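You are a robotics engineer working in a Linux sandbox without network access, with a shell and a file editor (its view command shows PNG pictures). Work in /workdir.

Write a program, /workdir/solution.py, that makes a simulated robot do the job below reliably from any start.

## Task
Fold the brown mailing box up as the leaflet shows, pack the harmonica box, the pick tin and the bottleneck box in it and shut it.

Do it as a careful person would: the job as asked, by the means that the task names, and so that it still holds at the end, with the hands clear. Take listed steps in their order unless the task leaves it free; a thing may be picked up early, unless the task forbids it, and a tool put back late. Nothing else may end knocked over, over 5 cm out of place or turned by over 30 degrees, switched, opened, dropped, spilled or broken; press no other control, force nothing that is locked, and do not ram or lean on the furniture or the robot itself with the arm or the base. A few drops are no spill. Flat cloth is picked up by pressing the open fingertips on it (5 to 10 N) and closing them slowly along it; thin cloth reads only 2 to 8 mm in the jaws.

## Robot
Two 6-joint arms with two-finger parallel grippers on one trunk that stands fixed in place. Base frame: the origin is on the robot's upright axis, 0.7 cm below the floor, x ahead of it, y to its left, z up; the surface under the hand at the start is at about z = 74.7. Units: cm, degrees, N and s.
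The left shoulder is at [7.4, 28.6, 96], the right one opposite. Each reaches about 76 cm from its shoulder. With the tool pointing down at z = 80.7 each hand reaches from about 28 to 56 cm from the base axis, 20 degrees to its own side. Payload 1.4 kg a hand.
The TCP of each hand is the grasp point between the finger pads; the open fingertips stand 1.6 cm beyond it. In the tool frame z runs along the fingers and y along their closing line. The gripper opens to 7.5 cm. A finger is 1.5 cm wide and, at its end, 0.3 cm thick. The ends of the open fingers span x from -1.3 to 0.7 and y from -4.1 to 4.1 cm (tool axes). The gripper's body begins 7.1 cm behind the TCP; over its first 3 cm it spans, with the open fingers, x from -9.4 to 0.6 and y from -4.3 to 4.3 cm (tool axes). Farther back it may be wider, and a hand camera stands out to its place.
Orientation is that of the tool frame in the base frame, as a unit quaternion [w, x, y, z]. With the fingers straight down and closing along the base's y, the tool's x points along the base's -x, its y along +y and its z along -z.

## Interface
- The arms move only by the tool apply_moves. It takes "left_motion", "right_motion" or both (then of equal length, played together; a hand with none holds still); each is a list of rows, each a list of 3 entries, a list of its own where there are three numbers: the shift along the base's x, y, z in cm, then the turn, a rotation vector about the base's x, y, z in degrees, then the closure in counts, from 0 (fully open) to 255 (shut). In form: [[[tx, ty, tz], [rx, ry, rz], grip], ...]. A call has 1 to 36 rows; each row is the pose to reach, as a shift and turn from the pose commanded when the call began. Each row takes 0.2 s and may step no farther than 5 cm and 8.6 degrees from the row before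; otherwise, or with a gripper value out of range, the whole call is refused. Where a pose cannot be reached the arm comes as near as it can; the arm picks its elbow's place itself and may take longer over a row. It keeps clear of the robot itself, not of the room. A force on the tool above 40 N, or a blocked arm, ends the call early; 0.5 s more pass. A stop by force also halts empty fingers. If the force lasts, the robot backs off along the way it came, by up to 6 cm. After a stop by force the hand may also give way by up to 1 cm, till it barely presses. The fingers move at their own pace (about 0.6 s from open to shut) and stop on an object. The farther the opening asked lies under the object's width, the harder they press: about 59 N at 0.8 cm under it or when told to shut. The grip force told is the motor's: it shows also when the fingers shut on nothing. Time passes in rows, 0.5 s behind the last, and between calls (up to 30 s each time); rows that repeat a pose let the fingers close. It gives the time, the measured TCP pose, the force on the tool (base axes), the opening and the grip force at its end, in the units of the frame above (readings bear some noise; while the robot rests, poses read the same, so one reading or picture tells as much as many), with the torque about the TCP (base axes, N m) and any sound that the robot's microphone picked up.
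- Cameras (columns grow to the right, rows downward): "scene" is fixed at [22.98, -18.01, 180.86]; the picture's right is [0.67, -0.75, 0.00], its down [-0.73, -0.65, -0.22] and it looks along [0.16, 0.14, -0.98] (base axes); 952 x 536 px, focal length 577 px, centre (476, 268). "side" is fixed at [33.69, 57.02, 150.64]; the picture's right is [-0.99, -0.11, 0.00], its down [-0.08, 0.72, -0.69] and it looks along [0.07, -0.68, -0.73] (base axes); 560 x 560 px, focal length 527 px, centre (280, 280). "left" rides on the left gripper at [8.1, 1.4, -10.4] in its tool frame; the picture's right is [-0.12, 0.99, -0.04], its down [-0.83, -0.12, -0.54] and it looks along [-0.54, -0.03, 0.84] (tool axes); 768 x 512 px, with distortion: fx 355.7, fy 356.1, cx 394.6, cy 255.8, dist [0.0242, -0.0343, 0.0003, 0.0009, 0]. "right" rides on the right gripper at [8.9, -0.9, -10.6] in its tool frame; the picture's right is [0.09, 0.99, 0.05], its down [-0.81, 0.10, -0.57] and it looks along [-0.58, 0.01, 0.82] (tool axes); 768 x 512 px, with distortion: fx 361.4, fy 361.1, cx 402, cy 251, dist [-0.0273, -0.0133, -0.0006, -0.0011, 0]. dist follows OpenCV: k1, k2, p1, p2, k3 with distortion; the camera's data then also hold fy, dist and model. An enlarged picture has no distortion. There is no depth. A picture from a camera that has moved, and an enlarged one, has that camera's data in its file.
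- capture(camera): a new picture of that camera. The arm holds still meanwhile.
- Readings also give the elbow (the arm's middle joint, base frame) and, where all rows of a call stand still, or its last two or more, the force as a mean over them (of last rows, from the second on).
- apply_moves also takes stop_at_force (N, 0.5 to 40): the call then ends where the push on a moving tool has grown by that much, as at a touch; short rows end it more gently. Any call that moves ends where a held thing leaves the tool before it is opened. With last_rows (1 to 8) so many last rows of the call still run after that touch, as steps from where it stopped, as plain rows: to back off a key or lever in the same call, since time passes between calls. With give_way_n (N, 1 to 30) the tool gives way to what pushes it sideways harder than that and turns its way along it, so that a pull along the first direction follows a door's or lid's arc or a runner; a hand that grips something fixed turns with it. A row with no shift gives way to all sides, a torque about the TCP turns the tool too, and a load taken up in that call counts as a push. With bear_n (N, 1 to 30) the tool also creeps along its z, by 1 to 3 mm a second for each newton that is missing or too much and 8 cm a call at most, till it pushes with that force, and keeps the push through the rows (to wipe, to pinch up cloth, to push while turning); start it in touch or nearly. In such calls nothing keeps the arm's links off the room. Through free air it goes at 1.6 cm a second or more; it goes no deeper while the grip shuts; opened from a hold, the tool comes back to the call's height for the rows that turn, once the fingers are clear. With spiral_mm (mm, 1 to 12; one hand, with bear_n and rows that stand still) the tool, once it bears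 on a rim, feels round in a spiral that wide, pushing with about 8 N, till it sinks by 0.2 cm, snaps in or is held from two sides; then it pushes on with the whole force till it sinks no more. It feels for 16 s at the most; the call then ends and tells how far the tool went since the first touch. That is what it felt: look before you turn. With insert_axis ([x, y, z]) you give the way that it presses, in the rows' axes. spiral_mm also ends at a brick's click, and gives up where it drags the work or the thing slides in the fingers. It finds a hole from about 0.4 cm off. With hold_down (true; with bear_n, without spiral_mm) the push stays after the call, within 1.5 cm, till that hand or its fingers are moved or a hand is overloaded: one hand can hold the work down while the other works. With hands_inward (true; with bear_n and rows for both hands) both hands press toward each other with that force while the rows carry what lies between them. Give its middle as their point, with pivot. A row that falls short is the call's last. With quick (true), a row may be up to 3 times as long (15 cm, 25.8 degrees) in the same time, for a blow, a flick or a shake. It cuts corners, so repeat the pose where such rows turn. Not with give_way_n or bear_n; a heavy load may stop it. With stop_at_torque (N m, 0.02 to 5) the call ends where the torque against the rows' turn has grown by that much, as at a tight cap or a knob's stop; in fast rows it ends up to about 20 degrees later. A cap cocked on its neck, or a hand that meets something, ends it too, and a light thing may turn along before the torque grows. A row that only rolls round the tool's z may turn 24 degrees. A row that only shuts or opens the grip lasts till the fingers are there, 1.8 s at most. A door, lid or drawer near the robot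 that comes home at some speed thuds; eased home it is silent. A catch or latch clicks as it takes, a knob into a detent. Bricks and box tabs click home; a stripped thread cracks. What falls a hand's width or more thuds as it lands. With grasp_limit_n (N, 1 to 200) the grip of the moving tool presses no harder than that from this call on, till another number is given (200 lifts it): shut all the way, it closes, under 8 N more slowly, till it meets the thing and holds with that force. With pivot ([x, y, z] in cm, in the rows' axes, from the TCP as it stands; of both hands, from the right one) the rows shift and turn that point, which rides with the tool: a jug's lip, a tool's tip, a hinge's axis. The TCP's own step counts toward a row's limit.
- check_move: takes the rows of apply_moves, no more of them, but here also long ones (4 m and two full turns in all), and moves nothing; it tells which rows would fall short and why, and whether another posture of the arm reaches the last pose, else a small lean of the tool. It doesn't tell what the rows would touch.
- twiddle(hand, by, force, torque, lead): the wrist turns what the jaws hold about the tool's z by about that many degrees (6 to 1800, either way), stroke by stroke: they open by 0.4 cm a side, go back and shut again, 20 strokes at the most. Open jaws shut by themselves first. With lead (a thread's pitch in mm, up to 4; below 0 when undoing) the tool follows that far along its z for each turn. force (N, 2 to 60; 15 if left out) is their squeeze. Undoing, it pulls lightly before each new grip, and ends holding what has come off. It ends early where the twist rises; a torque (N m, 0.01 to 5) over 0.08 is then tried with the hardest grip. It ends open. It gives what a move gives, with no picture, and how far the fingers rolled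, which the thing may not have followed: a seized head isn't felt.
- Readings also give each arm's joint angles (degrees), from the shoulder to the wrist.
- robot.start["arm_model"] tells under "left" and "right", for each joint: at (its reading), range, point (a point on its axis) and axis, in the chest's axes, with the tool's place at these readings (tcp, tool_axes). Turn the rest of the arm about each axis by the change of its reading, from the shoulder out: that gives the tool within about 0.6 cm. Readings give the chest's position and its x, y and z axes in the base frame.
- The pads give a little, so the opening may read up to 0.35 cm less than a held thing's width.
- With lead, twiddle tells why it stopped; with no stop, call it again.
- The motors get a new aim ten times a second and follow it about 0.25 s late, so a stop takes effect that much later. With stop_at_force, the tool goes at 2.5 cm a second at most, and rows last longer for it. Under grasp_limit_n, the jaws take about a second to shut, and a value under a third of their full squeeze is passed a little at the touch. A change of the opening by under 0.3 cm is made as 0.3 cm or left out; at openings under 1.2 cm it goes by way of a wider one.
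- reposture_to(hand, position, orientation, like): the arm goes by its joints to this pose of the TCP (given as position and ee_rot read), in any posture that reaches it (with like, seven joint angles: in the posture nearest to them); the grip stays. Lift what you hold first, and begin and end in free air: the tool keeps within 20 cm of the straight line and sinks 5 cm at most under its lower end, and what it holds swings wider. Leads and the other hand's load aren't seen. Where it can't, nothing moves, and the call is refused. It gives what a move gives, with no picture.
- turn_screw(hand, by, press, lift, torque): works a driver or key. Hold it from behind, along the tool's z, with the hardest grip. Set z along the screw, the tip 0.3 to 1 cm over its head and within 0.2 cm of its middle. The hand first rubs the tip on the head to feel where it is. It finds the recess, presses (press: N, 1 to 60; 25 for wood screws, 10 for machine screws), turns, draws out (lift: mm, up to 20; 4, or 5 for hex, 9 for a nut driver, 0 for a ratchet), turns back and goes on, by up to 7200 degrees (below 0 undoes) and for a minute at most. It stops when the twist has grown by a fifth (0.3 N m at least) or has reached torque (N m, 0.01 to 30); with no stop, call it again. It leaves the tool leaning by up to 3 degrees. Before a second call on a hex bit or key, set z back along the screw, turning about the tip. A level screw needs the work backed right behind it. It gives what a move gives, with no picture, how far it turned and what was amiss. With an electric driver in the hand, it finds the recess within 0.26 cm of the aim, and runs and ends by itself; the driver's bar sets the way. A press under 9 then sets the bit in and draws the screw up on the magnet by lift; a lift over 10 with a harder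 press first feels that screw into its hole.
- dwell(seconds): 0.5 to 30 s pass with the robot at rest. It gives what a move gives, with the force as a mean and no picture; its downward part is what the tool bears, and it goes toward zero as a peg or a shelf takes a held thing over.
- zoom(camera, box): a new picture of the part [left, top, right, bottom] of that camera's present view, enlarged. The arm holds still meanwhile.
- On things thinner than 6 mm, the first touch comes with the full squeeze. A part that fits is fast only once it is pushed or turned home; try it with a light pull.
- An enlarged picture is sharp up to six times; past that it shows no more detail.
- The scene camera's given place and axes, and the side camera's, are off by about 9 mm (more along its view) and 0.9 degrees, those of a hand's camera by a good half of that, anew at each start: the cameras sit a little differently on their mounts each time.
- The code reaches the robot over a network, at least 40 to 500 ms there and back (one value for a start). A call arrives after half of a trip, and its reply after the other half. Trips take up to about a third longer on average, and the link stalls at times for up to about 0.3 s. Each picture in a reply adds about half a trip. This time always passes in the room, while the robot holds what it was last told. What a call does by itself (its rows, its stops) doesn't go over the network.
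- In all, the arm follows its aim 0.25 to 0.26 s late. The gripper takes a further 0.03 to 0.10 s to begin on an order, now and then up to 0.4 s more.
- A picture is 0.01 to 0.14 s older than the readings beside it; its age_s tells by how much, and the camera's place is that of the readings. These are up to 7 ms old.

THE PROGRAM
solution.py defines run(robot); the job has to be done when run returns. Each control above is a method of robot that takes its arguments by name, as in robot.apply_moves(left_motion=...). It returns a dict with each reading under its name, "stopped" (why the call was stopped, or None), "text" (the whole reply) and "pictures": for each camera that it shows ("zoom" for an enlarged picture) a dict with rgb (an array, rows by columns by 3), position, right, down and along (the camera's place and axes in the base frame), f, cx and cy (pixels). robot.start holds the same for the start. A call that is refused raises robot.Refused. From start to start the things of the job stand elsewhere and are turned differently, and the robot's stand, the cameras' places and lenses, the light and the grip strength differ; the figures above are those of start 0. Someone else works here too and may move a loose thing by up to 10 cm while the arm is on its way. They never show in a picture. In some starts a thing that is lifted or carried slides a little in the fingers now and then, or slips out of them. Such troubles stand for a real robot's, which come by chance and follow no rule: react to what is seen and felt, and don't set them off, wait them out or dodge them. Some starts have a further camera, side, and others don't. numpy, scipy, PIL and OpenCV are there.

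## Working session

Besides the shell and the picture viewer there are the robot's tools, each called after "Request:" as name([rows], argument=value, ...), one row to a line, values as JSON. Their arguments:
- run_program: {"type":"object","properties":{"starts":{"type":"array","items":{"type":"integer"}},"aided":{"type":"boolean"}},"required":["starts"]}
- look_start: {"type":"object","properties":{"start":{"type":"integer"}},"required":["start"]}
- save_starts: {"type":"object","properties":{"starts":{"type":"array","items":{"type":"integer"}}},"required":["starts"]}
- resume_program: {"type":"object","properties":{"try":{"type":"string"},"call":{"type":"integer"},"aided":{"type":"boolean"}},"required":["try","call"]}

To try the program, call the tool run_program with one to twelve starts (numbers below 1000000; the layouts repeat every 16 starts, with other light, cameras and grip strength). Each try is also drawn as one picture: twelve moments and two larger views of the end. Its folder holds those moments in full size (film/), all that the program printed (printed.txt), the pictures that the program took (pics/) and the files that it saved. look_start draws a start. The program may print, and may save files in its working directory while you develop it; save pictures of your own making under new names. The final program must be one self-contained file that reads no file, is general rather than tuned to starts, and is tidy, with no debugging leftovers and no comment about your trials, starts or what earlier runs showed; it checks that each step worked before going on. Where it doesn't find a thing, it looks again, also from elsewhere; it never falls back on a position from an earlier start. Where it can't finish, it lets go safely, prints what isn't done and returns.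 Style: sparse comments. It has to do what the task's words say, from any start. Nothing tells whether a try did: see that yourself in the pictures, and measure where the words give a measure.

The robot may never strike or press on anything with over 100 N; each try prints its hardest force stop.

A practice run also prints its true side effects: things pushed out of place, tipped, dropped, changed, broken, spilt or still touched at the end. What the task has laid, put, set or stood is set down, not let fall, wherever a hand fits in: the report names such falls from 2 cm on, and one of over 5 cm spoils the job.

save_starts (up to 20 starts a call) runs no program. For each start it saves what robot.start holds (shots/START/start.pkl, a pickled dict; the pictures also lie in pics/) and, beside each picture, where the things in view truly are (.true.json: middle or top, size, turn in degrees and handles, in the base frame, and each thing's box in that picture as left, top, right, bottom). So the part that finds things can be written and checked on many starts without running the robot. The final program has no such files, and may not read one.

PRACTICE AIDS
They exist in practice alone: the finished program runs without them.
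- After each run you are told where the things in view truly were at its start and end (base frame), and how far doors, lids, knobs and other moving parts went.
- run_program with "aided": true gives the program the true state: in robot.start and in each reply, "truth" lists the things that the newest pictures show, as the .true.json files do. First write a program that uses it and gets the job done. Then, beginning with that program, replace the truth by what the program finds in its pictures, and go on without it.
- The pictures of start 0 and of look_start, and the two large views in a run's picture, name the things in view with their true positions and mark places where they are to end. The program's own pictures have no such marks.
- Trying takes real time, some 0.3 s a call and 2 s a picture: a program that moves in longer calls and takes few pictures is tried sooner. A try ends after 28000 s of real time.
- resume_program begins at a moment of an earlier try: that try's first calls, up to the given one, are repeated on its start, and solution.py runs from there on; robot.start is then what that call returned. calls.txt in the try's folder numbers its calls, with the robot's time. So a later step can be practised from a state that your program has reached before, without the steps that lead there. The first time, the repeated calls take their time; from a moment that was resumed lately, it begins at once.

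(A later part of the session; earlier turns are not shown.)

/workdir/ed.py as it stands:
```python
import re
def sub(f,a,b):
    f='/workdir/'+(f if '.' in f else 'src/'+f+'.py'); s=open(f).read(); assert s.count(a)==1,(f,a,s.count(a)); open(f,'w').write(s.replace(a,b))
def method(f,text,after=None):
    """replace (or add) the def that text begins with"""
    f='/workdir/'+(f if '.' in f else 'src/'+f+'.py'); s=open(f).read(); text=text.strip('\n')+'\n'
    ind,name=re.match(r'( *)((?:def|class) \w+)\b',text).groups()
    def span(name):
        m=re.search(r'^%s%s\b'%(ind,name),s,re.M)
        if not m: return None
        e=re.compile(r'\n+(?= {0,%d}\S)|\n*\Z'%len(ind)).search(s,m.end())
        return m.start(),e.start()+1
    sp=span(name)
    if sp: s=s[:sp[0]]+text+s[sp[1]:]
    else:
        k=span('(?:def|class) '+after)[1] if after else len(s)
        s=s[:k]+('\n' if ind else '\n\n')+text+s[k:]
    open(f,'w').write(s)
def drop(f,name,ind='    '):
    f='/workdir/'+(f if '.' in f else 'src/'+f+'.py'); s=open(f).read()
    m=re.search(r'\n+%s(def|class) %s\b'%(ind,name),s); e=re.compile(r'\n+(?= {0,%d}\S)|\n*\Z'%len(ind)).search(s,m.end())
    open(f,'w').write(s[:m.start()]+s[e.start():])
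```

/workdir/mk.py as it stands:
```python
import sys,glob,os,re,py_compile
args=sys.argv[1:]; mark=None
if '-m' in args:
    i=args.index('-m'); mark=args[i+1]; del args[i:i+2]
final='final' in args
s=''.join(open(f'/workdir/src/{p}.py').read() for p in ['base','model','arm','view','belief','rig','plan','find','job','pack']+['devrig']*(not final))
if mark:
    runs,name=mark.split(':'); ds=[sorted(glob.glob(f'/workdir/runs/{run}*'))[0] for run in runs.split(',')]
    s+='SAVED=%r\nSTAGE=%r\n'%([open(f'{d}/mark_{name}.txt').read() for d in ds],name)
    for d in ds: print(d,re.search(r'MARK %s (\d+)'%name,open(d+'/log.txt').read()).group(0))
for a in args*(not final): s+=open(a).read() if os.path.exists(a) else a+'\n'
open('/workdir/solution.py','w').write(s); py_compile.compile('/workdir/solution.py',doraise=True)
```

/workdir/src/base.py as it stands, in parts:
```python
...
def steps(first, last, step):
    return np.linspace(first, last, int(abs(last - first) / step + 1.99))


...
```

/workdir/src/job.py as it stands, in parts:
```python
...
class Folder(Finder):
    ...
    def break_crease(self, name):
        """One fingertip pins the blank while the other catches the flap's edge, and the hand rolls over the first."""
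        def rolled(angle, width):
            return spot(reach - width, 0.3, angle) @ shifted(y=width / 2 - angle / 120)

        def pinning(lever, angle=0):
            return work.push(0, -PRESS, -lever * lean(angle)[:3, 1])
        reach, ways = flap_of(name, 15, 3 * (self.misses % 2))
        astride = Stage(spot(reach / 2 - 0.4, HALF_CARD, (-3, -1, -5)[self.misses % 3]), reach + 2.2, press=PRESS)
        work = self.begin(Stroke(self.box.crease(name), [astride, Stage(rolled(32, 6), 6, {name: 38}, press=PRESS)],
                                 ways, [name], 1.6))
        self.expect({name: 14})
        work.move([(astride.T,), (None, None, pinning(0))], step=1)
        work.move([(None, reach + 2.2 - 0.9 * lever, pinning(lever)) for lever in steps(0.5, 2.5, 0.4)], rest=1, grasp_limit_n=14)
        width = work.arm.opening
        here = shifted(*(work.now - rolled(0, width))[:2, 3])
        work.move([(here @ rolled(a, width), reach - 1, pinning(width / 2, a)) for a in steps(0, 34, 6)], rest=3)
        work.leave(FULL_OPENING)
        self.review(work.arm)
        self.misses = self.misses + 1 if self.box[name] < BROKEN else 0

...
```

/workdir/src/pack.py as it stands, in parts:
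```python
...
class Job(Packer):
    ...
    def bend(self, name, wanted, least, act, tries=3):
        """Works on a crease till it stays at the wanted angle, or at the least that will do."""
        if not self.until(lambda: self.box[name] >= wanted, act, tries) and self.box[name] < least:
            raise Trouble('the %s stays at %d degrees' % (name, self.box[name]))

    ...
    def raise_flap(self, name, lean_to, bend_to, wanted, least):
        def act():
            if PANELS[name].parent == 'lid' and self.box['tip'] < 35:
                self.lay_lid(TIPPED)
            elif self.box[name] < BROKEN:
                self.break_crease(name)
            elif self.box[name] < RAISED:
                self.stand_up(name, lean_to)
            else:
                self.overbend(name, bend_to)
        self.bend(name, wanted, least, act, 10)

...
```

```bash
cd /workdir && ./ll 084_start8 356 376 200 | sed -E 's/\| L\[[^|]*\|/|/'; echo; ./ll 084_start8 470 537 200 | sed -E 's/\| L\[[^|]*\|/|/' | grep -vE ' [23]\.[0-9]\] F.* w(6.[4-6]|7.5)'; grep -E 'ERR' runs/084_start8/log.txt | sed -n '1p;5p;10p;15p' | cut -c1-100
```

```text
[356]  | R[-10.1 22.3 2.0] F[2 0 1] w6.6
[358]  | R[-10.1 22.3 1.8] F[-0 -0 1] w6.6
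[359]  | R[-9.8 22.7 -0.1] F[3 0 25] w6.5
[360]  | R[-10.6 22.6 -0.2] F[2 0 23] w4.4
[361] W-=37 | R[-9.9 22.4 1.0] F[-9 -3 15] w3.9
[362] W-=14 | R[-11.3 22.5 2.3] F[-4 1 -3] w7.5
[363]  | R[-9.3 22.8 2.6] F[-2 -0 -2] w7.5
[367]  | R[-9.8 26.4 4.0] F[5 0 1] w7.2
[369]  | R[-9.7 26.4 3.8] F[2 -0 1] w6.9
[370]  | R[-9.8 26.8 -0.1] F[-3 0 8] w4.2
[371] W-=65 | R[-9.2 26.7 2.7] F[-2 1 14] w0.6
[372] W-=86 | R[-7.9 26.7 3.1] F[0 2 10] w0.2
[373] W-=124 | R[-6.3 26.4 2.6] F[2 1 7] w0.2
[374] W-=91 | R[-8.2 26.4 3.2] F[4 1 3] w0.2
[375] W-=65 | R[-8.4 26.5 2.8] F[2 -0 1] w3.7
[376]  | R[-8.6 26.4 2.9] F[2 0 1] w3.7

[472]  | R[10.6 28.8 0.1] F[-3 -2 23] w6.4
[473]  | R[10.3 28.9 0.1] F[-3 -4 25] w5.1
[474]  | R[8.7 29.0 1.1] F[1 0 24] w3.2
[480]  | R[10.2 28.7 1.7] F[1 3 2] w6.3
[482]  | R[10.0 28.6 1.7] F[0 2 0] w6.3
[483]  | R[10.1 28.4 0.1] F[1 -0 23] w6.3
[484]  | R[9.9 28.6 0.1] F[2 1 25] w5.5
[485]  | R[8.2 28.6 1.0] F[-1 -1 25] w3.1
[493]  | R[10.1 28.4 1.8] F[-2 -2 -0] w6.6
[494]  | R[10.4 28.3 0.1] F[-3 0 26] w6.5
[495]  | R[10.7 28.3 -0.0] F[0 1 24] w4.7
[496] W+=4 | R[9.4 28.5 1.1] F[-1 -0 25] w3.4
[502]  | R[9.8 29.4 3.8] F[4 5 1] w7.2
[504]  | R[10.0 29.4 3.5] F[1 0 1] w6.9
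[505]  | R[9.9 29.4 3.3] F[1 0 1] w6.9
[506]  | R[10.1 29.2 0.2] F[1 0 10] w4.3
[507]  | R[9.9 29.8 0.5] F[4 2 1] w0.0
[508]  | R[9.0 29.3 1.1] F[0 -0 -2] w0.0
[509]  | R[7.5 28.5 0.4] F[4 2 1] w0.0
[510]  | R[8.6 29.0 0.4] F[-3 -2 -1] w0.0
[511]  | R[9.0 28.8 0.5] F[-2 -1 -1] w3.7
[512]  | R[9.0 28.7 0.7] F[-1 1 -0] w3.7
[513]  | R[8.9 29.5 4.1] F[-2 -3 -2] w3.7
[517]  | R[10.0 28.5 1.8] F[2 1 3] w6.4
[519]  | R[10.1 28.5 1.7] F[1 2 1] w6.4
[520]  | R[10.4 28.4 -0.0] F[-3 -0 26] w6.3
[521]  | R[10.3 28.4 -0.0] F[-3 -1 23] w5.4
[522] W+=39 | R[9.9 28.6 1.4] F[2 -0 25] w3.9
[528]  | R[9.4 29.1 3.6] F[1 1 1] w7.0
[530]  | R[9.8 29.5 3.4] F[1 -0 -1] w7.0
[531]  | R[9.8 29.5 3.4] F[0 0 -0] w7.0
[532]  | R[9.9 29.3 0.2] F[2 2 9] w4.2
[533] W+=87 | R[8.1 29.2 3.0] F[2 5 15] w0.2
[534]  | R[8.0 29.3 3.0] F[4 5 7] w0.2
[535] W+=122 | R[6.3 29.2 2.5] F[2 3 4] w0.2
[536] W+=89 | R[8.0 29.2 3.1] F[-3 -0 5] w0.2
[537] W+=64 | R[8.9 29.0 2.5] F[-3 -2 -0] w3.7
[46] break_crease S-: box 30.0 8.8 169 ERR(-1.4 +0.3 +0.7 +1) S-=14(19)
[99] break_crease S+: ERR(-1.4 +0.5 +0.6 +0) S+=16
[168] fold_ear FE-: ERR(-1.5 +0.7 +0.6 +1) FE-=78
[243] lift_front: ERR(-1.6 +0.6 +0.5 +1) S+=78 F=24
```

```bash
cd /workdir && cat > e9.py <<'E'
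from ed import *
sub('job',"for a in steps(0, 34, 6)], rest=3)","for a in 34 * steps(0, 1, 0.04) ** 2.5], rest=3)")
sub('pack',"self.bend(name, wanted, least, act, 10)","self.bend(name, wanted, least, act, 14)")
E
./py e9.py; ./dd 0 1 2 4 5 7 8 10 12 15 | cut -c1-260; python3 mk.py NOSIDE=2; rm -rf old/src_085; cp -r src old/src_085
```

```text
== 0: at 35,9,156; BE+->41,9,166; BE-->35,6,176; bc W+->41,12,176H; end->39,6,186H; harm r t10 1.00; pick r t15 0.58; bott r t16 0.55; t=607 cpu=17
== 1: at 27,15,173; overbend S-->39,6,173; BE-->37,3,173; raise_back->37,9,173H; bc W+->35,3,193H; end->37,3,183H; harm l t40 0.56; pick r t30 0.63; bott r t20 1.00; t=634 cpu=22
== 2: at 33,21,-165; bc S+->39,9,-175; BE-->33,9,-175; lift_back->37,9,-175; raise_back->37,18,-175H; end->39,6,-175H; harm l t32 1.00; pick r t46 0.36; DRAG bott 0.85 a-24; bott r t23 0.73; shut->41,6,-175; t=635 cpu=30
== 4: at 43,6,-5; lift_back->41,-3,-5; harm r t20 1.00; pick r t15 0.81; bott r t10 1.00; t=572 cpu=14
== 5: at 46,26,28; FE+->38,-1,-12; lift_back->36,-7,8; overbend W+->36,-7,-2H; bc W-->36,-7,-12H; end->40,14,-22H; harm l t41 1.00; pick r t40 0.62; bott r t30 0.97; t=620 cpu=29
== 7: at 37,19,170; BE+->39,4,180; raise_back->39,13,170H; bc W+->39,10,190H; overbend W+->39,10,180H; end->41,4,180H; harm l t41 0.94; pick l t46 0.16; bott r t41 0.40; t=617 cpu=20
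== 8: at 30,9,169; bc S+->38,6,169; overbend W-->40,6,169H; bc W+->36,-0,189H; end->36,3,179H; harm r t23 0.31; pick r t30 0.69; bott r t20 1.00; t=590 cpu=15
== 10: at 39,14,164; BE-->39,5,174; bc W+->41,2,184H; end->41,2,174H; harm r t30 0.71; pick r t30 0.60; bott r t51 0.22; t=588 cpu=26
== 12: at 48,6,9; bc S+->40,-3,-1; BE-->40,-6,-1; bc W-->40,-6,-11H; overbend W-->42,-9,-1H; end->40,-6,-1H; harm r t50 0.24; pick r t46 0.36; bott r t51 0.37; t=621 cpu=22
== 15: at 29,8,176; bc S+->37,2,166; BE+->35,-1,186; raise_back->37,2,176H; bc W+->37,5,186H; harm l t32 0.78; pick r t30 0.39; bott r t23 0.97; t=607 cpu=18
```

Request:
run_program(starts=[0,1,2,3,6,8,9,10,11,13,15,5], aided=true)

```text
start 0: the program ran to its end; ended at 1121 s after 572 calls; force stops 0; side effects: none; picture: runs/085_start0/film.png
truly, at the start (base frame, cm): brown mailing box middle [34.9, 9.4, 74.8], turned 156.0 degrees; harmonica box middle [46.2, -37.3, 76.8], turned 163.0 degrees; brown mailing box inside top [34.8, 9.3, 75.0], turned 156.0 degrees; pick tin middle [47.4, -28.8, 76.6], turned -151.0 degrees; bottleneck box middle [53.7, -25.1, 77.2], turned 112.0 degrees; brown mailing box back wall middle [30.0, -1.2, 74.8], turned to -0.0 degrees (shut 90.0, open 0.0); brown mailing box right back ear middle [19.8, 3.4, 74.8], turned to 0.0 degrees (shut 90.0, open 0.0); teal band t-shirt middle [22.8, -57.7, 77.9], its own corners (two of the hem, then the upper outer ends) [[14.9, -57.2, 74.8], [22.2, -57.3, 74.8], [26.5, -68.1, 74.8], [18.3, -49.4, 74.8]], the middle of its top edge [30.8, -61.0, 75.2], 20% lying open; brown mailing box right side middle [24.7, 14.1, 74.8], turned to 0.0 degrees (shut 90.0, open 0.0); brown mailing box lid middle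 [25.4, -11.4, 74.8], turned to 0.0 degrees (shut 90.0, open 0.0); brown mailing box right lid wing middle [16.0, -7.5, 74.8], turned to 0.0 degrees (shut 90.0, open 0.0); brown mailing box left back ear middle [40.2, -5.8, 74.8], turned to 0.0 degrees (shut 90.0, open 0.0); brown mailing box left side middle [45.1, 4.8, 74.8], turned to 0.0 degrees (shut 90.0, open 0.0); brown mailing box front wall middle [39.7, 20.1, 74.8], turned to -0.0 degrees (shut 90.0, open 0.0); brown mailing box right front ear middle [29.5, 24.8, 74.8], turned to -0.0 degrees (shut 90.0, open 0.0); brown mailing box left lid wing middle [34.5, -16.0, 74.8], turned to 0.0 degrees (shut 90.0, open 0.0)
truly, at the end (base frame, cm): brown mailing box middle [38.0, 7.7, 74.8], turned 174.0 degrees; harmonica box middle [37.4, 3.3, 76.2], turned 174.0 degrees; brown mailing box inside top [38.0, 7.6, 75.0], turned 174.0 degrees; pick tin middle [34.1, 10.3, 76.0], turned -127.0 degrees; bottleneck box middle [41.1, 9.6, 76.6], turned -156.0 degrees; teal band t-shirt middle [22.8, -57.7, 77.9], its own corners (two of the hem, then the upper outer ends) [[14.9, -57.2, 74.8], [22.2, -57.3, 74.8], [26.5, -68.1, 74.8], [18.3, -49.4, 74.8]], the middle of its top edge [30.8, -61.0, 75.2], 20% lying open; folded teal t-shirt middle [52.1, -64.8, 77.6]; folded teal t-shirt middle [51.8, -64.0, 75.7]
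truly, parts that move: brown mailing box back wall turns from 90 (shut) to 0 (open) degrees: -0 at the start, -2.5 to 90.5 on the way, 87.7 at the end; brown mailing box right back ear turns from 90 (shut) to 0 (open) degrees: 0 at the start, -7.1 to 150.8 on the way, 89.8 at the end; brown mailing box right side turns from 90 (shut) to 0 (open) degrees: 0 at the start, 0 to 138 on the way, 89.6 at the end; brown mailing box lid turns from 90 (shut) to 0 (open) degrees: 0 at the start, -1.1 to 94.5 on the way, 94.5 at the end; brown mailing box right lid wing turns from 90 (shut) to 0 (open) degrees: 0 at the start, 0 to 154.3 on the way, 91.4 at the end; brown mailing box left back ear turns from 90 (shut) to 0 (open) degrees: 0 at the start, -16.1 to 151.4 on the way, 89.8 at the end; brown mailing box left side turns from 90 (shut) to 0 (open) degrees: 0 at the start, 0 to 141.9 on the way, 89.6 at the end; brown mailing box front wall turns from 90 (shut) to 0 (open) degrees: -0 at the start, -0 to 93.8 on the way, 89.5 at the end

start 1: the program ran to its end; ended at 838 s after 460 calls; force stops 0; side effects: none; picture: runs/085_start1/film.png
truly, at the start (base frame, cm): brown mailing box middle [27.0, 15.4, 73.3], turned 173.0 degrees; harmonica box middle [60.0, 7.0, 75.3], turned 164.0 degrees; brown mailing box inside top [27.0, 15.2, 73.5], turned 173.0 degrees; pick tin middle [57.8, -3.5, 75.2], turned -91.0 degrees; bottleneck box middle [52.2, -9.3, 75.6], turned 9.0 degrees; teal band t-shirt middle [32.1, -49.1, 76.3], its own corners (two of the hem, then the upper outer ends) [[24.3, -50.4, 73.3], [31.4, -48.8, 73.3], [38.2, -58.3, 73.3], [25.8, -42.1, 73.3]], the middle of its top edge [40.7, -50.3, 73.7], 20% lying open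; brown mailing box left front ear middle [39.6, 25.6, 73.3], turned to -0.0 degrees (shut 90.0, open 0.0); brown mailing box front wall middle [28.5, 27.0, 73.3], turned to -0.0 degrees (shut 90.0, open 0.0); brown mailing box wall top middle [28.9, 29.9, 73.3], turned to -0.0 degrees (shut 90.0, open 0.0); brown mailing box left side middle [38.2, 13.9, 73.3], turned to 0.0 degrees (shut 90.0, open 0.0); brown mailing box inner wall middle [29.3, 32.7, 73.3], turned to 0.0 degrees (shut 90.0, open 0.0); brown mailing box right front ear middle [17.4, 28.4, 73.3], turned to -0.0 degrees (shut 90.0, open 0.0); folded teal t-shirt middle [59.8, -53.5, 76.1]; folded teal t-shirt middle [59.2, -52.8, 74.1]; brown mailing box left back ear middle [36.7, 2.4, 73.3], turned to 0.0 degrees (shut 90.0, open 0.0); brown mailing box right side middle [15.9, 16.8, 73.3], turned to 0.0 degrees (shut 90.0, open 0.0)
truly, at the end (base frame, cm): brown mailing box middle [41.2, 12.3, 73.3], turned 164.0 degrees; harmonica box middle [60.0, 7.0, 75.3], turned 164.0 degrees; brown mailing box inside top [41.2, 12.1, 73.5], turned 164.0 degrees; pick tin middle [57.8, -3.5, 75.2], turned -91.0 degrees; bottleneck box middle [52.2, -9.3, 75.6], turned 9.0 degrees; teal band t-shirt middle [32.1, -49.1, 76.3], its own corners (two of the hem, then the upper outer ends) [[24.3, -50.4, 73.3], [31.4, -48.8, 73.3], [38.2, -58.3, 73.3], [25.8, -42.1, 73.3]], the middle of its top edge [40.7, -50.3, 73.7], 20% lying open; brown mailing box right front ear middle [38.2, 22.4, 75.9], turned to 89.6 degrees (shut 90.0, open 0.0); brown mailing box lid flap middle [33.3, -14.7, 87.5], turned to 54.2 degrees (shut 90.0, open 0.0)
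truly, parts that move: brown mailing box left front ear turns from 90 (shut) to 0 (open) degrees: -0 at the start, -13.5 to 131.2 on the way, 89.6 at the end; brown mailing box front wall turns from 90 (shut) to 0 (open) degrees: -0 at the start, -0 to 93.4 on the way, 89.5 at the end; brown mailing box wall top turns from 90 (shut) to 0 (open) degrees: -0 at the start, -0 to 97.5 on the way, 80.5 at the end; brown mailing box left side turns from 90 (shut) to 0 (open) degrees: 0 at the start, 0 to 141.1 on the way, 88.7 at the end; brown mailing box inner wall turns from 90 (shut) to 0 (open) degrees: 0 at the start, 0 to 109.1 on the way, 98.6 at the end; brown mailing box right front ear turns from 90 (shut) to 0 (open) degrees: -0 at the start, -10.5 to 131 on the way, 89.6 at the end; brown mailing box left back ear turns from 90 (shut) to 0 (open) degrees: 0 at the start, -13.5 to 152 on the way, 89.3 at the end; brown mailing box right side turns from 90 (shut) to 0 (open) degrees: 0 at the start, 0 to 139.6 on the way, 88.9 at the end
Not done: fold the wings and the flap, pack the three things, shut the lid (no hand reaches).

start 2: the program ran to its end; ended at 1179 s after 608 calls; force stops 0; side effects: none; picture: runs/085_start2/film.png
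truly, at the start (base frame, cm): brown mailing box middle [32.9, 20.6, 74.8], turned -165.0 degrees; harmonica box middle [59.7, 8.8, 76.8], turned 21.0 degrees; brown mailing box inside top [33.0, 20.4, 74.9], turned -165.0 degrees; pick tin middle [63.7, 0.7, 76.5], turned 126.0 degrees; bottleneck box middle [61.3, -7.8, 77.0], turned -57.0 degrees; brown mailing box front wall middle [30.0, 31.9, 74.8], turned to -0.0 degrees (shut 90.0, open 0.0); brown mailing box left side middle [43.8, 23.4, 74.8], turned to 0.0 degrees (shut 90.0, open 0.0); brown mailing box right lid wing middle [29.0, -4.5, 74.8], turned to 0.0 degrees (shut 90.0, open 0.0); brown mailing box right side middle [22.1, 17.8, 74.8], turned to 0.0 degrees (shut 90.0, open 0.0); brown mailing box back wall middle [35.9, 9.3, 74.8], turned to -0.0 degrees (shut 90.0, open 0.0); brown mailing box wall top middle [29.2, 34.7, 74.8], turned to -0.0 degrees (shut 90.0, open 0.0); brown mailing box left front ear middle [40.8, 34.8, 74.8], turned to -0.0 degrees (shut 90.0, open 0.0); brown mailing box right front ear middle [19.1, 29.1, 74.8], turned to -0.0 degrees (shut 90.0, open 0.0); brown mailing box inner wall middle [28.5, 37.5, 74.8], turned to 0.0 degrees (shut 90.0, open 0.0); brown mailing box left back ear middle [46.7, 12.1, 74.8], turned to 0.0 degrees (shut 90.0, open 0.0); brown mailing box lid middle [38.7, -1.6, 74.8], turned to 0.0 degrees (shut 90.0, open 0.0)
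truly, at the end (base frame, cm): brown mailing box middle [39.8, 5.1, 74.8], turned -176.0 degrees; harmonica box middle [40.0, 0.4, 76.3], turned 4.0 degrees; brown mailing box inside top [39.8, 5.0, 74.9], turned -176.0 degrees; pick tin middle [36.0, 7.1, 76.0], turned 101.0 degrees; bottleneck box middle [42.5, 8.5, 76.5], turned 4.0 degrees; teal band t-shirt middle [38.9, -41.6, 77.8], its own corners (two of the hem, then the upper outer ends) [[31.1, -43.0, 74.8], [38.1, -41.3, 74.8], [44.9, -50.8, 74.7], [32.5, -34.6, 74.7]], the middle of its top edge [47.4, -42.8, 75.1], 20% lying open
truly, parts that move: brown mailing box front wall turns from 90 (shut) to 0 (open) degrees: -0 at the start, -0 to 93.7 on the way, 89.5 at the end; brown mailing box left side turns from 90 (shut) to 0 (open) degrees: 0 at the start, 0 to 143.9 on the way, 89.6 at the end; brown mailing box right lid wing turns from 90 (shut) to 0 (open) degrees: 0 at the start, 0 to 151.3 on the way, 89.7 at the end; brown mailing box right side turns from 90 (shut) to 0 (open) degrees: 0 at the start, 0 to 136.9 on the way, 89.6 at the end; brown mailing box back wall turns from 90 (shut) to 0 (open) degrees: -0 at the start, -2.6 to 90.5 on the way, 87.7 at the end; brown mailing box wall top turns from 90 (shut) to 0 (open) degrees: -0 at the start, -0.1 to 97.6 on the way, 80.8 at the end; brown mailing box left front ear turns from 90 (shut) to 0 (open) degrees: -0 at the start, -21.6 to 132.2 on the way, 89.6 at the end; brown mailing box right front ear turns from 90 (shut) to 0 (open) degrees: -0 at the start, -4.9 to 130.5 on the way, 89.6 at the end

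start 3: the program ran to its end; ended at 1253 s after 678 calls; force stops 0; side effects: none; picture: runs/085_start3/film.png
truly, at the start (base frame, cm): brown mailing box middle [27.4, 21.3, 73.4], turned -179.0 degrees; harmonica box middle [50.4, -8.1, 75.3], turned 7.0 degrees; brown mailing box inside top [27.4, 21.1, 73.6], turned -179.0 degrees; pick tin middle [50.8, 0.4, 75.4], turned 170.0 degrees; bottleneck box middle [52.4, 7.9, 75.6], turned 130.0 degrees; brown mailing box left front ear middle [38.4, 33.2, 73.4], turned to -0.0 degrees (shut 90.0, open 0.0); teal band t-shirt middle [27.7, -44.7, 76.4], its own corners (two of the hem, then the upper outer ends) [[19.8, -45.3, 73.4], [27.0, -44.3, 73.4], [32.8, -54.4, 73.4], [22.0, -37.1, 73.4]], the middle of its top edge [36.1, -46.7, 73.8], 20% lying open; brown mailing box left side middle [38.6, 21.4, 73.4], turned to 0.0 degrees (shut 90.0, open 0.0); brown mailing box front wall middle [27.2, 33.0, 73.4], turned to -0.0 degrees (shut 90.0, open 0.0); brown mailing box wall top middle [27.2, 35.9, 73.4], turned to -0.0 degrees (shut 90.0, open 0.0); brown mailing box inner wall middle [27.1, 38.7, 73.4], turned to 0.0 degrees (shut 90.0, open 0.0); brown mailing box left back ear middle [38.7, 9.7, 73.4], turned to 0.0 degrees (shut 90.0, open 0.0); brown mailing box back wall middle [27.5, 9.5, 73.4], turned to -0.0 degrees (shut 90.0, open 0.0); brown mailing box right front ear middle [16.0, 32.9, 73.4], turned to -0.0 degrees (shut 90.0, open 0.0); brown mailing box right side middle [16.1, 21.1, 73.4], turned to 0.0 degrees (shut 90.0, open 0.0); folded teal t-shirt middle [53.8, -47.1, 76.2]
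truly, at the end (base frame, cm): brown mailing box middle [32.9, -1.0, 73.4], turned 3.0 degrees; harmonica box middle [36.9, -1.0, 74.7], turned 93.0 degrees; brown mailing box inside top [32.9, -0.8, 73.6], turned 3.0 degrees; pick tin middle [30.3, 2.9, 74.7], turned -132.0 degrees; bottleneck box middle [29.9, -4.0, 75.0], turned 63.0 degrees; teal band t-shirt middle [27.7, -44.7, 76.4], its own corners (two of the hem, then the upper outer ends) [[19.8, -45.3, 73.4], [27.0, -44.3, 73.4], [32.8, -54.4, 73.4], [22.0, -37.1, 73.4]], the middle of its top edge [36.1, -46.7, 73.8], 20% lying open; folded teal t-shirt middle [53.8, -47.1, 76.2]; folded teal t-shirt middle [53.6, -46.3, 74.2]
truly, parts that move: brown mailing box left front ear turns from 90 (shut) to 0 (open) degrees: -0 at the start, -21.1 to 131.6 on the way, 89.6 at the end; brown mailing box left side turns from 90 (shut) to 0 (open) degrees: 0 at the start, 0 to 143.7 on the way, 89.6 at the end; brown mailing box front wall turns from 90 (shut) to 0 (open) degrees: -0 at the start, -0 to 93.7 on the way, 89.5 at the end; brown mailing box wall top turns from 90 (shut) to 0 (open) degrees: -0 at the start, -0 to 97.3 on the way, 80.3 at the end; brown mailing box inner wall turns from 90 (shut) to 0 (open) degrees: 0 at the start, 0 to 107.8 on the way, 98.8 at the end; brown mailing box left back ear turns from 90 (shut) to 0 (open) degrees: 0 at the start, -21 to 152 on the way, 89.6 at the end; brown mailing box back wall turns from 90 (shut) to 0 (open) degrees: -0 at the start, -2.5 to 90.5 on the way, 87.7 at the end; brown mailing box right front ear turns from 90 (shut) to 0 (open) degrees: -0 at the start, -6.6 to 130.9 on the way, 89.6 at the end

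start 6: the program ran to its end; ended at 682 s after 340 calls; force stops 0; side effects: none; picture: runs/085_start6/film.png
truly, at the start (base frame, cm): brown mailing box middle [41.5, 11.0, 75.0], turned 147.0 degrees; harmonica box middle [71.6, -26.1, 77.0], turned -93.0 degrees; brown mailing box inside top [41.4, 10.8, 75.1], turned 147.0 degrees; pick tin middle [65.5, -30.9, 76.9], turned -159.0 degrees; bottleneck box middle [57.6, -28.3, 77.2], turned -118.0 degrees; teal band t-shirt middle [32.2, -49.1, 78.0], its own corners (two of the hem, then the upper outer ends) [[24.3, -48.6, 75.0], [31.6, -48.7, 75.0], [36.0, -59.5, 74.9], [27.7, -40.8, 74.9]], the middle of its top edge [40.3, -52.3, 75.3], 20% lying open; brown mailing box right back ear middle [25.8, 7.4, 75.0], turned to 0.0 degrees (shut 90.0, open 0.0); brown mailing box back wall middle [35.1, 1.2, 75.0], turned to -0.0 degrees (shut 90.0, open 0.0); brown mailing box right lid wing middle [20.2, -2.8, 75.0], turned to 0.0 degrees (shut 90.0, open 0.0); brown mailing box right side middle [32.2, 17.2, 75.0], turned to 0.0 degrees (shut 90.0, open 0.0); brown mailing box lid middle [28.9, -8.2, 75.0], turned to -0.0 degrees (shut 90.0, open 0.0); brown mailing box left back ear middle [44.5, -4.9, 75.0], turned to 0.0 degrees (shut 90.0, open 0.0); brown mailing box left lid wing middle [37.2, -14.1, 75.0], turned to 0.0 degrees (shut 90.0, open 0.0); brown mailing box right front ear middle [38.6, 27.0, 75.0], turned to -0.0 degrees (shut 90.0, open 0.0); brown mailing box lid flap middle [23.0, -17.1, 75.0], turned to 0.0 degrees (shut 90.0, open 0.0); brown mailing box left side middle [50.9, 4.8, 75.0], turned to -0.0 degrees (shut 90.0, open 0.0)
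truly, at the end (base frame, cm): brown mailing box middle [50.9, 61.6, 75.0], turned 166.0 degrees; harmonica box middle [71.6, -26.1, 77.0], turned -93.0 degrees; brown mailing box inside top [50.8, 61.5, 75.1], turned 166.0 degrees; pick tin middle [65.5, -30.9, 76.9], turned -159.0 degrees; bottleneck box middle [57.6, -28.3, 77.2], turned -118.0 degrees; teal band t-shirt middle [32.2, -49.1, 78.0], its own corners (two of the hem, then the upper outer ends) [[24.3, -48.6, 75.0], [31.6, -48.7, 75.0], [36.0, -59.5, 74.9], [27.7, -40.8, 74.9]], the middle of its top edge [40.3, -52.3, 75.3], 21% lying open; brown mailing box right lid wing middle [35.4, 42.0, 78.4], turned to 0.6 degrees (shut 90.0, open 0.0); brown mailing box right back ear middle [43.1, 54.4, 77.5], turned to 88.7 degrees (shut 90.0, open 0.0); brown mailing box right side middle [42.5, 63.7, 77.5], turned to 89.9 degrees (shut 90.0, open 0.0); brown mailing box lid middle [45.3, 39.8, 78.3], turned to -1.3 degrees (shut 90.0, open 0.0); brown mailing box back wall middle [48.0, 50.3, 75.6], turned to 14.8 degrees (shut 90.0, open 0.0); brown mailing box lid flap middle [42.8, 29.7, 80.8], turned to 0.4 degrees (shut 90.0, open 0.0); brown mailing box right front ear middle [47.5, 71.6, 77.5], turned to 89.6 degrees (shut 90.0, open 0.0); brown mailing box left back ear middle [54.4, 51.6, 77.6], turned to 88.6 degrees (shut 90.0, open 0.0); brown mailing box wall top middle [53.1, 70.2, 80.1], turned to 80.2 degrees (shut 90.0, open 0.0)
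truly, parts that move: brown mailing box right back ear turns from 90 (shut) to 0 (open) degrees: 0 at the start, -17.3 to 151 on the way, 88.7 at the end; brown mailing box back wall turns from 90 (shut) to 0 (open) degrees: -0 at the start, -2.5 to 42.4 on the way, 14.8 at the end; brown mailing box right lid wing turns from 90 (shut) to 0 (open) degrees: 0 at the start, 0 to 0.6 on the way, 0.6 at the end; brown mailing box right side turns from 90 (shut) to 0 (open) degrees: 0 at the start, 0 to 142.3 on the way, 89.9 at the end; brown mailing box lid turns from 90 (shut) to 0 (open) degrees: -0 at the start, -2.3 to 4.7 on the way, -1.3 at the end; brown mailing box left back ear turns from 90 (shut) to 0 (open) degrees: 0 at the start, -26.2 to 150.9 on the way, 88.6 at the end; brown mailing box left lid wing turns from 90 (shut) to 0 (open) degrees: 0 at the start, 0 to 0.6 on the way, 0.5 at the end; brown mailing box right front ear turns from 90 (shut) to 0 (open) degrees: -0 at the start, -17.3 to 130.7 on the way, 89.6 at the end
Not done: fold up the back wall, fold the wings and the flap, pack the three things, shut the lid (the box is not to be seen).

start 8: the program ran to its end; ended at 1321 s after 613 calls; force stops 0; side effects: none; picture: runs/085_start8/film.png
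truly, at the start (base frame, cm): brown mailing box middle [30.0, 8.8, 73.8], turned 169.0 degrees; harmonica box middle [55.1, -11.5, 75.9], turned -164.0 degrees; brown mailing box inside top [30.0, 8.6, 73.9], turned 169.0 degrees; pick tin middle [58.2, -19.2, 75.6], turned -130.0 degrees; bottleneck box middle [56.3, -27.4, 76.2], turned 127.0 degrees; brown mailing box left lid wing middle [35.6, -16.0, 73.8], turned to 0.0 degrees (shut 90.0, open 0.0); brown mailing box lid middle [25.7, -13.7, 73.8], turned to 0.0 degrees (shut 90.0, open 0.0); brown mailing box lid flap middle [23.6, -24.2, 73.8], turned to 0.0 degrees (shut 90.0, open 0.0); brown mailing box left back ear middle [38.8, -4.8, 73.8], turned to 0.0 degrees (shut 90.0, open 0.0); brown mailing box right side middle [19.0, 10.9, 73.8], turned to 0.0 degrees (shut 90.0, open 0.0); brown mailing box back wall middle [27.8, -2.7, 73.8], turned to -0.0 degrees (shut 90.0, open 0.0); brown mailing box front wall middle [32.2, 20.3, 73.8], turned to -0.0 degrees (shut 90.0, open 0.0); brown mailing box right back ear middle [16.8, -0.5, 73.8], turned to 0.0 degrees (shut 90.0, open 0.0); brown mailing box right lid wing middle [15.6, -12.1, 73.8], turned to 0.0 degrees (shut 90.0, open 0.0); brown mailing box left side middle [41.0, 6.7, 73.8], turned to 0.0 degrees (shut 90.0, open 0.0); brown mailing box right front ear middle [21.2, 22.5, 73.8], turned to -0.0 degrees (shut 90.0, open 0.0)
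truly, at the end (base frame, cm): brown mailing box middle [39.8, 25.4, 73.8], turned -172.0 degrees; harmonica box middle [55.1, -11.5, 75.9], turned -164.0 degrees; brown mailing box inside top [39.8, 25.3, 73.9], turned -172.0 degrees; pick tin middle [58.2, -19.2, 75.6], turned -130.0 degrees; bottleneck box middle [56.3, -27.4, 76.2], turned 127.0 degrees; teal band t-shirt middle [27.1, -55.1, 76.8], its own corners (two of the hem, then the upper outer ends) [[19.2, -55.4, 73.8], [26.4, -54.7, 73.8], [31.8, -65.1, 73.8], [21.8, -47.3, 73.8]], the middle of its top edge [35.4, -57.5, 74.1], 20% lying open; brown mailing box wall top middle [38.6, 34.2, 79.0], turned to 80.2 degrees (shut 90.0, open 0.0); brown mailing box front wall middle [38.5, 34.5, 76.4], turned to 89.5 degrees (shut 90.0, open 0.0); brown mailing box inner wall middle [38.6, 33.8, 76.5], turned to 98.8 degrees (shut 90.0, open 0.0); brown mailing box left front ear middle [44.3, 35.0, 76.4], turned to 89.6 degrees (shut 90.0, open 0.0); brown mailing box right side middle [31.3, 24.2, 76.4], turned to 91.1 degrees (shut 90.0, open 0.0); folded teal t-shirt middle [53.7, -55.6, 76.6]; folded teal t-shirt middle [53.0, -55.2, 74.6]
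truly, parts that move: brown mailing box left lid wing turns from 90 (shut) to 0 (open) degrees: 0 at the start, 0 to 161.3 on the way, 96.6 at the end; brown mailing box lid turns from 90 (shut) to 0 (open) degrees: 0 at the start, -1 to 10.5 on the way, -0 at the end; brown mailing box lid flap turns from 90 (shut) to 0 (open) degrees: 0 at the start, 0 to 106.2 on the way, 55.1 at the end; brown mailing box left back ear turns from 90 (shut) to 0 (open) degrees: 0 at the start, -13.4 to 151.9 on the way, 89.2 at the end; brown mailing box right side turns from 90 (shut) to 0 (open) degrees: 0 at the start, 0 to 135.3 on the way, 91.1 at the end; brown mailing box back wall turns from 90 (shut) to 0 (open) degrees: -0 at the start, -2.4 to 54.1 on the way, 33.4 at the end; brown mailing box front wall turns from 90 (shut) to 0 (open) degrees: -0 at the start, -0 to 94 on the way, 89.5 at the end; brown mailing box right back ear turns from 90 (shut) to 0 (open) degrees: 0 at the start, -1.9 to 150.9 on the way, 88.7 at the end
Not done: fold the wings and the flap, pack the three things, shut the lid (the wing+ stays at 0 degrees).

start 9: the program ran to its end; ended at 1640 s after 689 calls; force stops 1, the hardest at 40 N; side effects: none; picture: runs/085_start9/film.png
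truly, at the start (base frame, cm): brown mailing box middle [39.7, 15.1, 75.1], turned -166.0 degrees; harmonica box middle [67.7, 13.6, 77.0], turned -152.0 degrees; brown mailing box inside top [39.7, 15.0, 75.2], turned -166.0 degrees; pick tin middle [67.9, 7.5, 77.0], turned -119.0 degrees; bottleneck box middle [65.2, -0.6, 77.2], turned -57.0 degrees; teal band t-shirt middle [43.2, -45.3, 78.1], its own corners (two of the hem, then the upper outer ends) [[35.3, -46.0, 75.1], [42.5, -45.0, 75.0], [48.4, -55.1, 75.0], [37.5, -37.8, 75.0]], the middle of its top edge [51.6, -47.4, 75.4], 20% lying open; brown mailing box front wall middle [36.9, 26.5, 75.1], turned to -0.0 degrees (shut 90.0, open 0.0); brown mailing box right front ear middle [26.0, 23.9, 75.1], turned to -0.0 degrees (shut 90.0, open 0.0); brown mailing box wall top middle [36.2, 29.3, 75.1], turned to -0.0 degrees (shut 90.0, open 0.0); brown mailing box inner wall middle [35.6, 32.1, 75.1], turned to 0.0 degrees (shut 90.0, open 0.0); brown mailing box right side middle [28.8, 12.5, 75.1], turned to 0.0 degrees (shut 90.0, open 0.0); brown mailing box left front ear middle [47.8, 29.2, 75.1], turned to -0.0 degrees (shut 90.0, open 0.0); brown mailing box left side middle [50.6, 17.8, 75.1], turned to 0.0 degrees (shut 90.0, open 0.0); brown mailing box back wall middle [42.5, 3.7, 75.1], turned to -0.0 degrees (shut 90.0, open 0.0); brown mailing box right back ear middle [31.6, 1.1, 75.1], turned to 0.0 degrees (shut 90.0, open 0.0); brown mailing box lid flap middle [47.7, -17.6, 75.1], turned to 0.0 degrees (shut 90.0, open 0.0)
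truly, at the end (base frame, cm): brown mailing box middle [42.8, 6.5, 75.1], turned 172.0 degrees; harmonica box middle [66.6, 17.0, 77.0], turned -116.0 degrees; brown mailing box inside top [42.8, 6.3, 75.2], turned 172.0 degrees; pick tin middle [67.9, 7.5, 77.0], turned -119.0 degrees; bottleneck box middle [46.1, 9.3, 76.6], turned -8.0 degrees; teal band t-shirt middle [43.2, -44.9, 77.6], its own corners (two of the hem, then the upper outer ends) [[35.3, -46.0, 75.1], [42.5, -45.0, 75.1], [48.4, -55.0, 75.0], [37.5, -37.8, 75.0]], the middle of its top edge [51.6, -47.4, 75.4], 20% lying open; brown mailing box lid flap middle [38.7, -22.2, 88.1], turned to 54.7 degrees (shut 90.0, open 0.0)
truly, parts that move: brown mailing box front wall turns from 90 (shut) to 0 (open) degrees: -0 at the start, -0.1 to 93.3 on the way, 89.5 at the end; brown mailing box right front ear turns from 90 (shut) to 0 (open) degrees: -0 at the start, -7.5 to 130.7 on the way, 89.6 at the end; brown mailing box wall top turns from 90 (shut) to 0 (open) degrees: -0 at the start, -0 to 97.5 on the way, 80.3 at the end; brown mailing box inner wall turns from 90 (shut) to 0 (open) degrees: 0 at the start, 0 to 109.1 on the way, 98.8 at the end; brown mailing box right side turns from 90 (shut) to 0 (open) degrees: 0 at the start, 0 to 138.2 on the way, 88.8 at the end; brown mailing box left front ear turns from 90 (shut) to 0 (open) degrees: -0 at the start, -27.4 to 132.3 on the way, 89.6 at the end; brown mailing box left side turns from 90 (shut) to 0 (open) degrees: 0 at the start, 0 to 146 on the way, 88.7 at the end; brown mailing box back wall turns from 90 (shut) to 0 (open) degrees: -0 at the start, -2.6 to 88 on the way, 30.3 at the end
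Not done: pack the three things, shut the lid (the harmonica box is not in the box).

start 10: the program ran to its end; ended at 980 s after 533 calls; force stops 0; side effects: none; picture: runs/085_start10/film.png
truly, at the start (base frame, cm): brown mailing box middle [38.5, 14.1, 74.4], turned 164.0 degrees; harmonica box middle [59.8, -23.0, 76.4], turned -25.0 degrees; brown mailing box inside top [38.5, 14.0, 74.6], turned 164.0 degrees; pick tin middle [61.7, -15.2, 76.3], turned 22.0 degrees; bottleneck box middle [68.2, -9.4, 76.6], turned 163.0 degrees; brown mailing box right side middle [27.7, 17.2, 74.4], turned to 0.0 degrees (shut 90.0, open 0.0); brown mailing box right back ear middle [24.6, 5.9, 74.4], turned to 0.0 degrees (shut 90.0, open 0.0); brown mailing box back wall middle [35.4, 2.8, 74.4], turned to -0.0 degrees (shut 90.0, open 0.0); brown mailing box lid flap middle [29.5, -18.3, 74.4], turned to 0.0 degrees (shut 90.0, open 0.0); brown mailing box right front ear middle [30.9, 28.5, 74.4], turned to -0.0 degrees (shut 90.0, open 0.0); brown mailing box front wall middle [41.7, 25.4, 74.4], turned to -0.0 degrees (shut 90.0, open 0.0); brown mailing box lid middle [32.4, -7.9, 74.4], turned to 0.0 degrees (shut 90.0, open 0.0); brown mailing box left side middle [49.3, 11.1, 74.4], turned to 0.0 degrees (shut 90.0, open 0.0); brown mailing box right lid wing middle [22.4, -5.5, 74.4], turned to 0.0 degrees (shut 90.0, open 0.0); brown mailing box wall top middle [42.4, 28.2, 74.4], turned to -0.0 degrees (shut 90.0, open 0.0); brown mailing box left back ear middle [46.2, -0.1, 74.4], turned to 0.0 degrees (shut 90.0, open 0.0)
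truly, at the end (base frame, cm): brown mailing box middle [38.5, 6.3, 74.4], turned 177.0 degrees; harmonica box middle [34.0, 6.0, 75.8], turned 87.0 degrees; brown mailing box inside top [38.5, 6.1, 74.6], turned 177.0 degrees; pick tin middle [40.4, 2.2, 75.7], turned 140.0 degrees; bottleneck box middle [41.9, 9.6, 76.0], turned 178.0 degrees; teal band t-shirt middle [30.7, -48.8, 77.4], its own corners (two of the hem, then the upper outer ends) [[22.8, -48.4, 74.4], [30.1, -48.4, 74.4], [34.4, -59.2, 74.4], [26.2, -40.6, 74.4]], the middle of its top edge [38.8, -52.1, 74.8], 20% lying open
truly, parts that move: brown mailing box right side turns from 90 (shut) to 0 (open) degrees: 0 at the start, 0 to 137.7 on the way, 89.6 at the end; brown mailing box right back ear turns from 90 (shut) to 0 (open) degrees: 0 at the start, -6.5 to 151.2 on the way, 89.7 at the end; brown mailing box back wall turns from 90 (shut) to 0 (open) degrees: -0 at the start, -2.3 to 90.5 on the way, 87.7 at the end; brown mailing box lid flap turns from 90 (shut) to 0 (open) degrees: 0 at the start, 0 to 106.6 on the way, 85.3 at the end; brown mailing box right front ear turns from 90 (shut) to 0 (open) degrees: -0 at the start, -6.5 to 130.7 on the way, 89.6 at the end; brown mailing box front wall turns from 90 (shut) to 0 (open) degrees: -0 at the start, -0 to 93.3 on the way, 89.5 at the end; brown mailing box lid turns from 90 (shut) to 0 (open) degrees: 0 at the start, -1.3 to 94.5 on the way, 94.5 at the end; brown mailing box left side turns from 90 (shut) to 0 (open) degrees: 0 at the start, 0 to 148.5 on the way, 89.6 at the end

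start 11: the program ran to its end; ended at 1193 s after 581 calls; force stops 1, the hardest at 40 N; side effects: none; picture: runs/085_start11/film.png
truly, at the start (base frame, cm): brown mailing box middle [25.0, 19.3, 74.4], turned -179.0 degrees; harmonica box middle [56.7, 9.6, 76.5], turned 158.0 degrees; brown mailing box inside top [25.0, 19.1, 74.5], turned -179.0 degrees; pick tin middle [55.8, 4.0, 76.3], turned -140.0 degrees; bottleneck box middle [52.3, -3.9, 76.8], turned 149.0 degrees; teal band t-shirt middle [31.3, -43.9, 77.4], its own corners (two of the hem, then the upper outer ends) [[23.5, -45.3, 74.4], [30.6, -43.6, 74.4], [37.4, -53.1, 74.4], [25.0, -36.9, 74.4]], the middle of its top edge [39.9, -45.1, 74.7], 20% lying open; brown mailing box front wall middle [24.7, 31.0, 74.4], turned to -0.0 degrees (shut 90.0, open 0.0); brown mailing box left front ear middle [35.9, 31.3, 74.4], turned to -0.0 degrees (shut 90.0, open 0.0); brown mailing box wall top middle [24.6, 33.9, 74.4], turned to -0.0 degrees (shut 90.0, open 0.0); brown mailing box left side middle [36.2, 19.6, 74.4], turned to 0.0 degrees (shut 90.0, open 0.0); brown mailing box inner wall middle [24.6, 36.7, 74.4], turned to 0.0 degrees (shut 90.0, open 0.0); brown mailing box right side middle [13.8, 19.0, 74.4], turned to 0.0 degrees (shut 90.0, open 0.0); folded teal t-shirt middle [56.8, -41.1, 77.2]; brown mailing box back wall middle [25.3, 7.6, 74.4], turned to -0.0 degrees (shut 90.0, open 0.0); folded teal t-shirt middle [56.0, -41.3, 75.2]; brown mailing box left back ear middle [36.5, 7.9, 74.4], turned to 0.0 degrees (shut 90.0, open 0.0)
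truly, at the end (base frame, cm): brown mailing box middle [38.1, 8.0, 74.4], turned 172.0 degrees; harmonica box middle [37.3, 3.7, 75.9], turned 173.0 degrees; brown mailing box inside top [38.1, 7.9, 74.5], turned 172.0 degrees; pick tin middle [41.9, 10.0, 75.7], turned -178.0 degrees; bottleneck box middle [35.2, 11.4, 76.1], turned -158.0 degrees; teal band t-shirt middle [31.3, -43.9, 77.4], its own corners (two of the hem, then the upper outer ends) [[23.5, -45.3, 74.4], [30.6, -43.6, 74.4], [37.4, -53.1, 74.4], [25.0, -36.9, 74.4]], the middle of its top edge [39.9, -45.1, 74.7], 20% lying open
truly, parts that move: brown mailing box front wall turns from 90 (shut) to 0 (open) degrees: -0 at the start, -0 to 93.2 on the way, 89.5 at the end; brown mailing box left front ear turns from 90 (shut) to 0 (open) degrees: -0 at the start, -17.7 to 131.8 on the way, 89.6 at the end; brown mailing box wall top turns from 90 (shut) to 0 (open) degrees: -0 at the start, -0 to 98.3 on the way, 79.6 at the end; brown mailing box left side turns from 90 (shut) to 0 (open) degrees: 0 at the start, 0 to 142.5 on the way, 89.6 at the end; brown mailing box inner wall turns from 90 (shut) to 0 (open) degrees: 0 at the start, 0 to 107.6 on the way, 99.4 at the end; brown mailing box right side turns from 90 (shut) to 0 (open) degrees: 0 at the start, 0 to 140.6 on the way, 89.6 at the end; brown mailing box back wall turns from 90 (shut) to 0 (open) degrees: -0 at the start, -2.4 to 90.5 on the way, 87.7 at the end; brown mailing box left back ear turns from 90 (shut) to 0 (open) degrees: 0 at the start, -17.7 to 151.5 on the way, 89.9 at the end

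start 13: the program ran to its end; ended at 1093 s after 563 calls; force stops 0; side effects: none; picture: runs/085_start13/film.png
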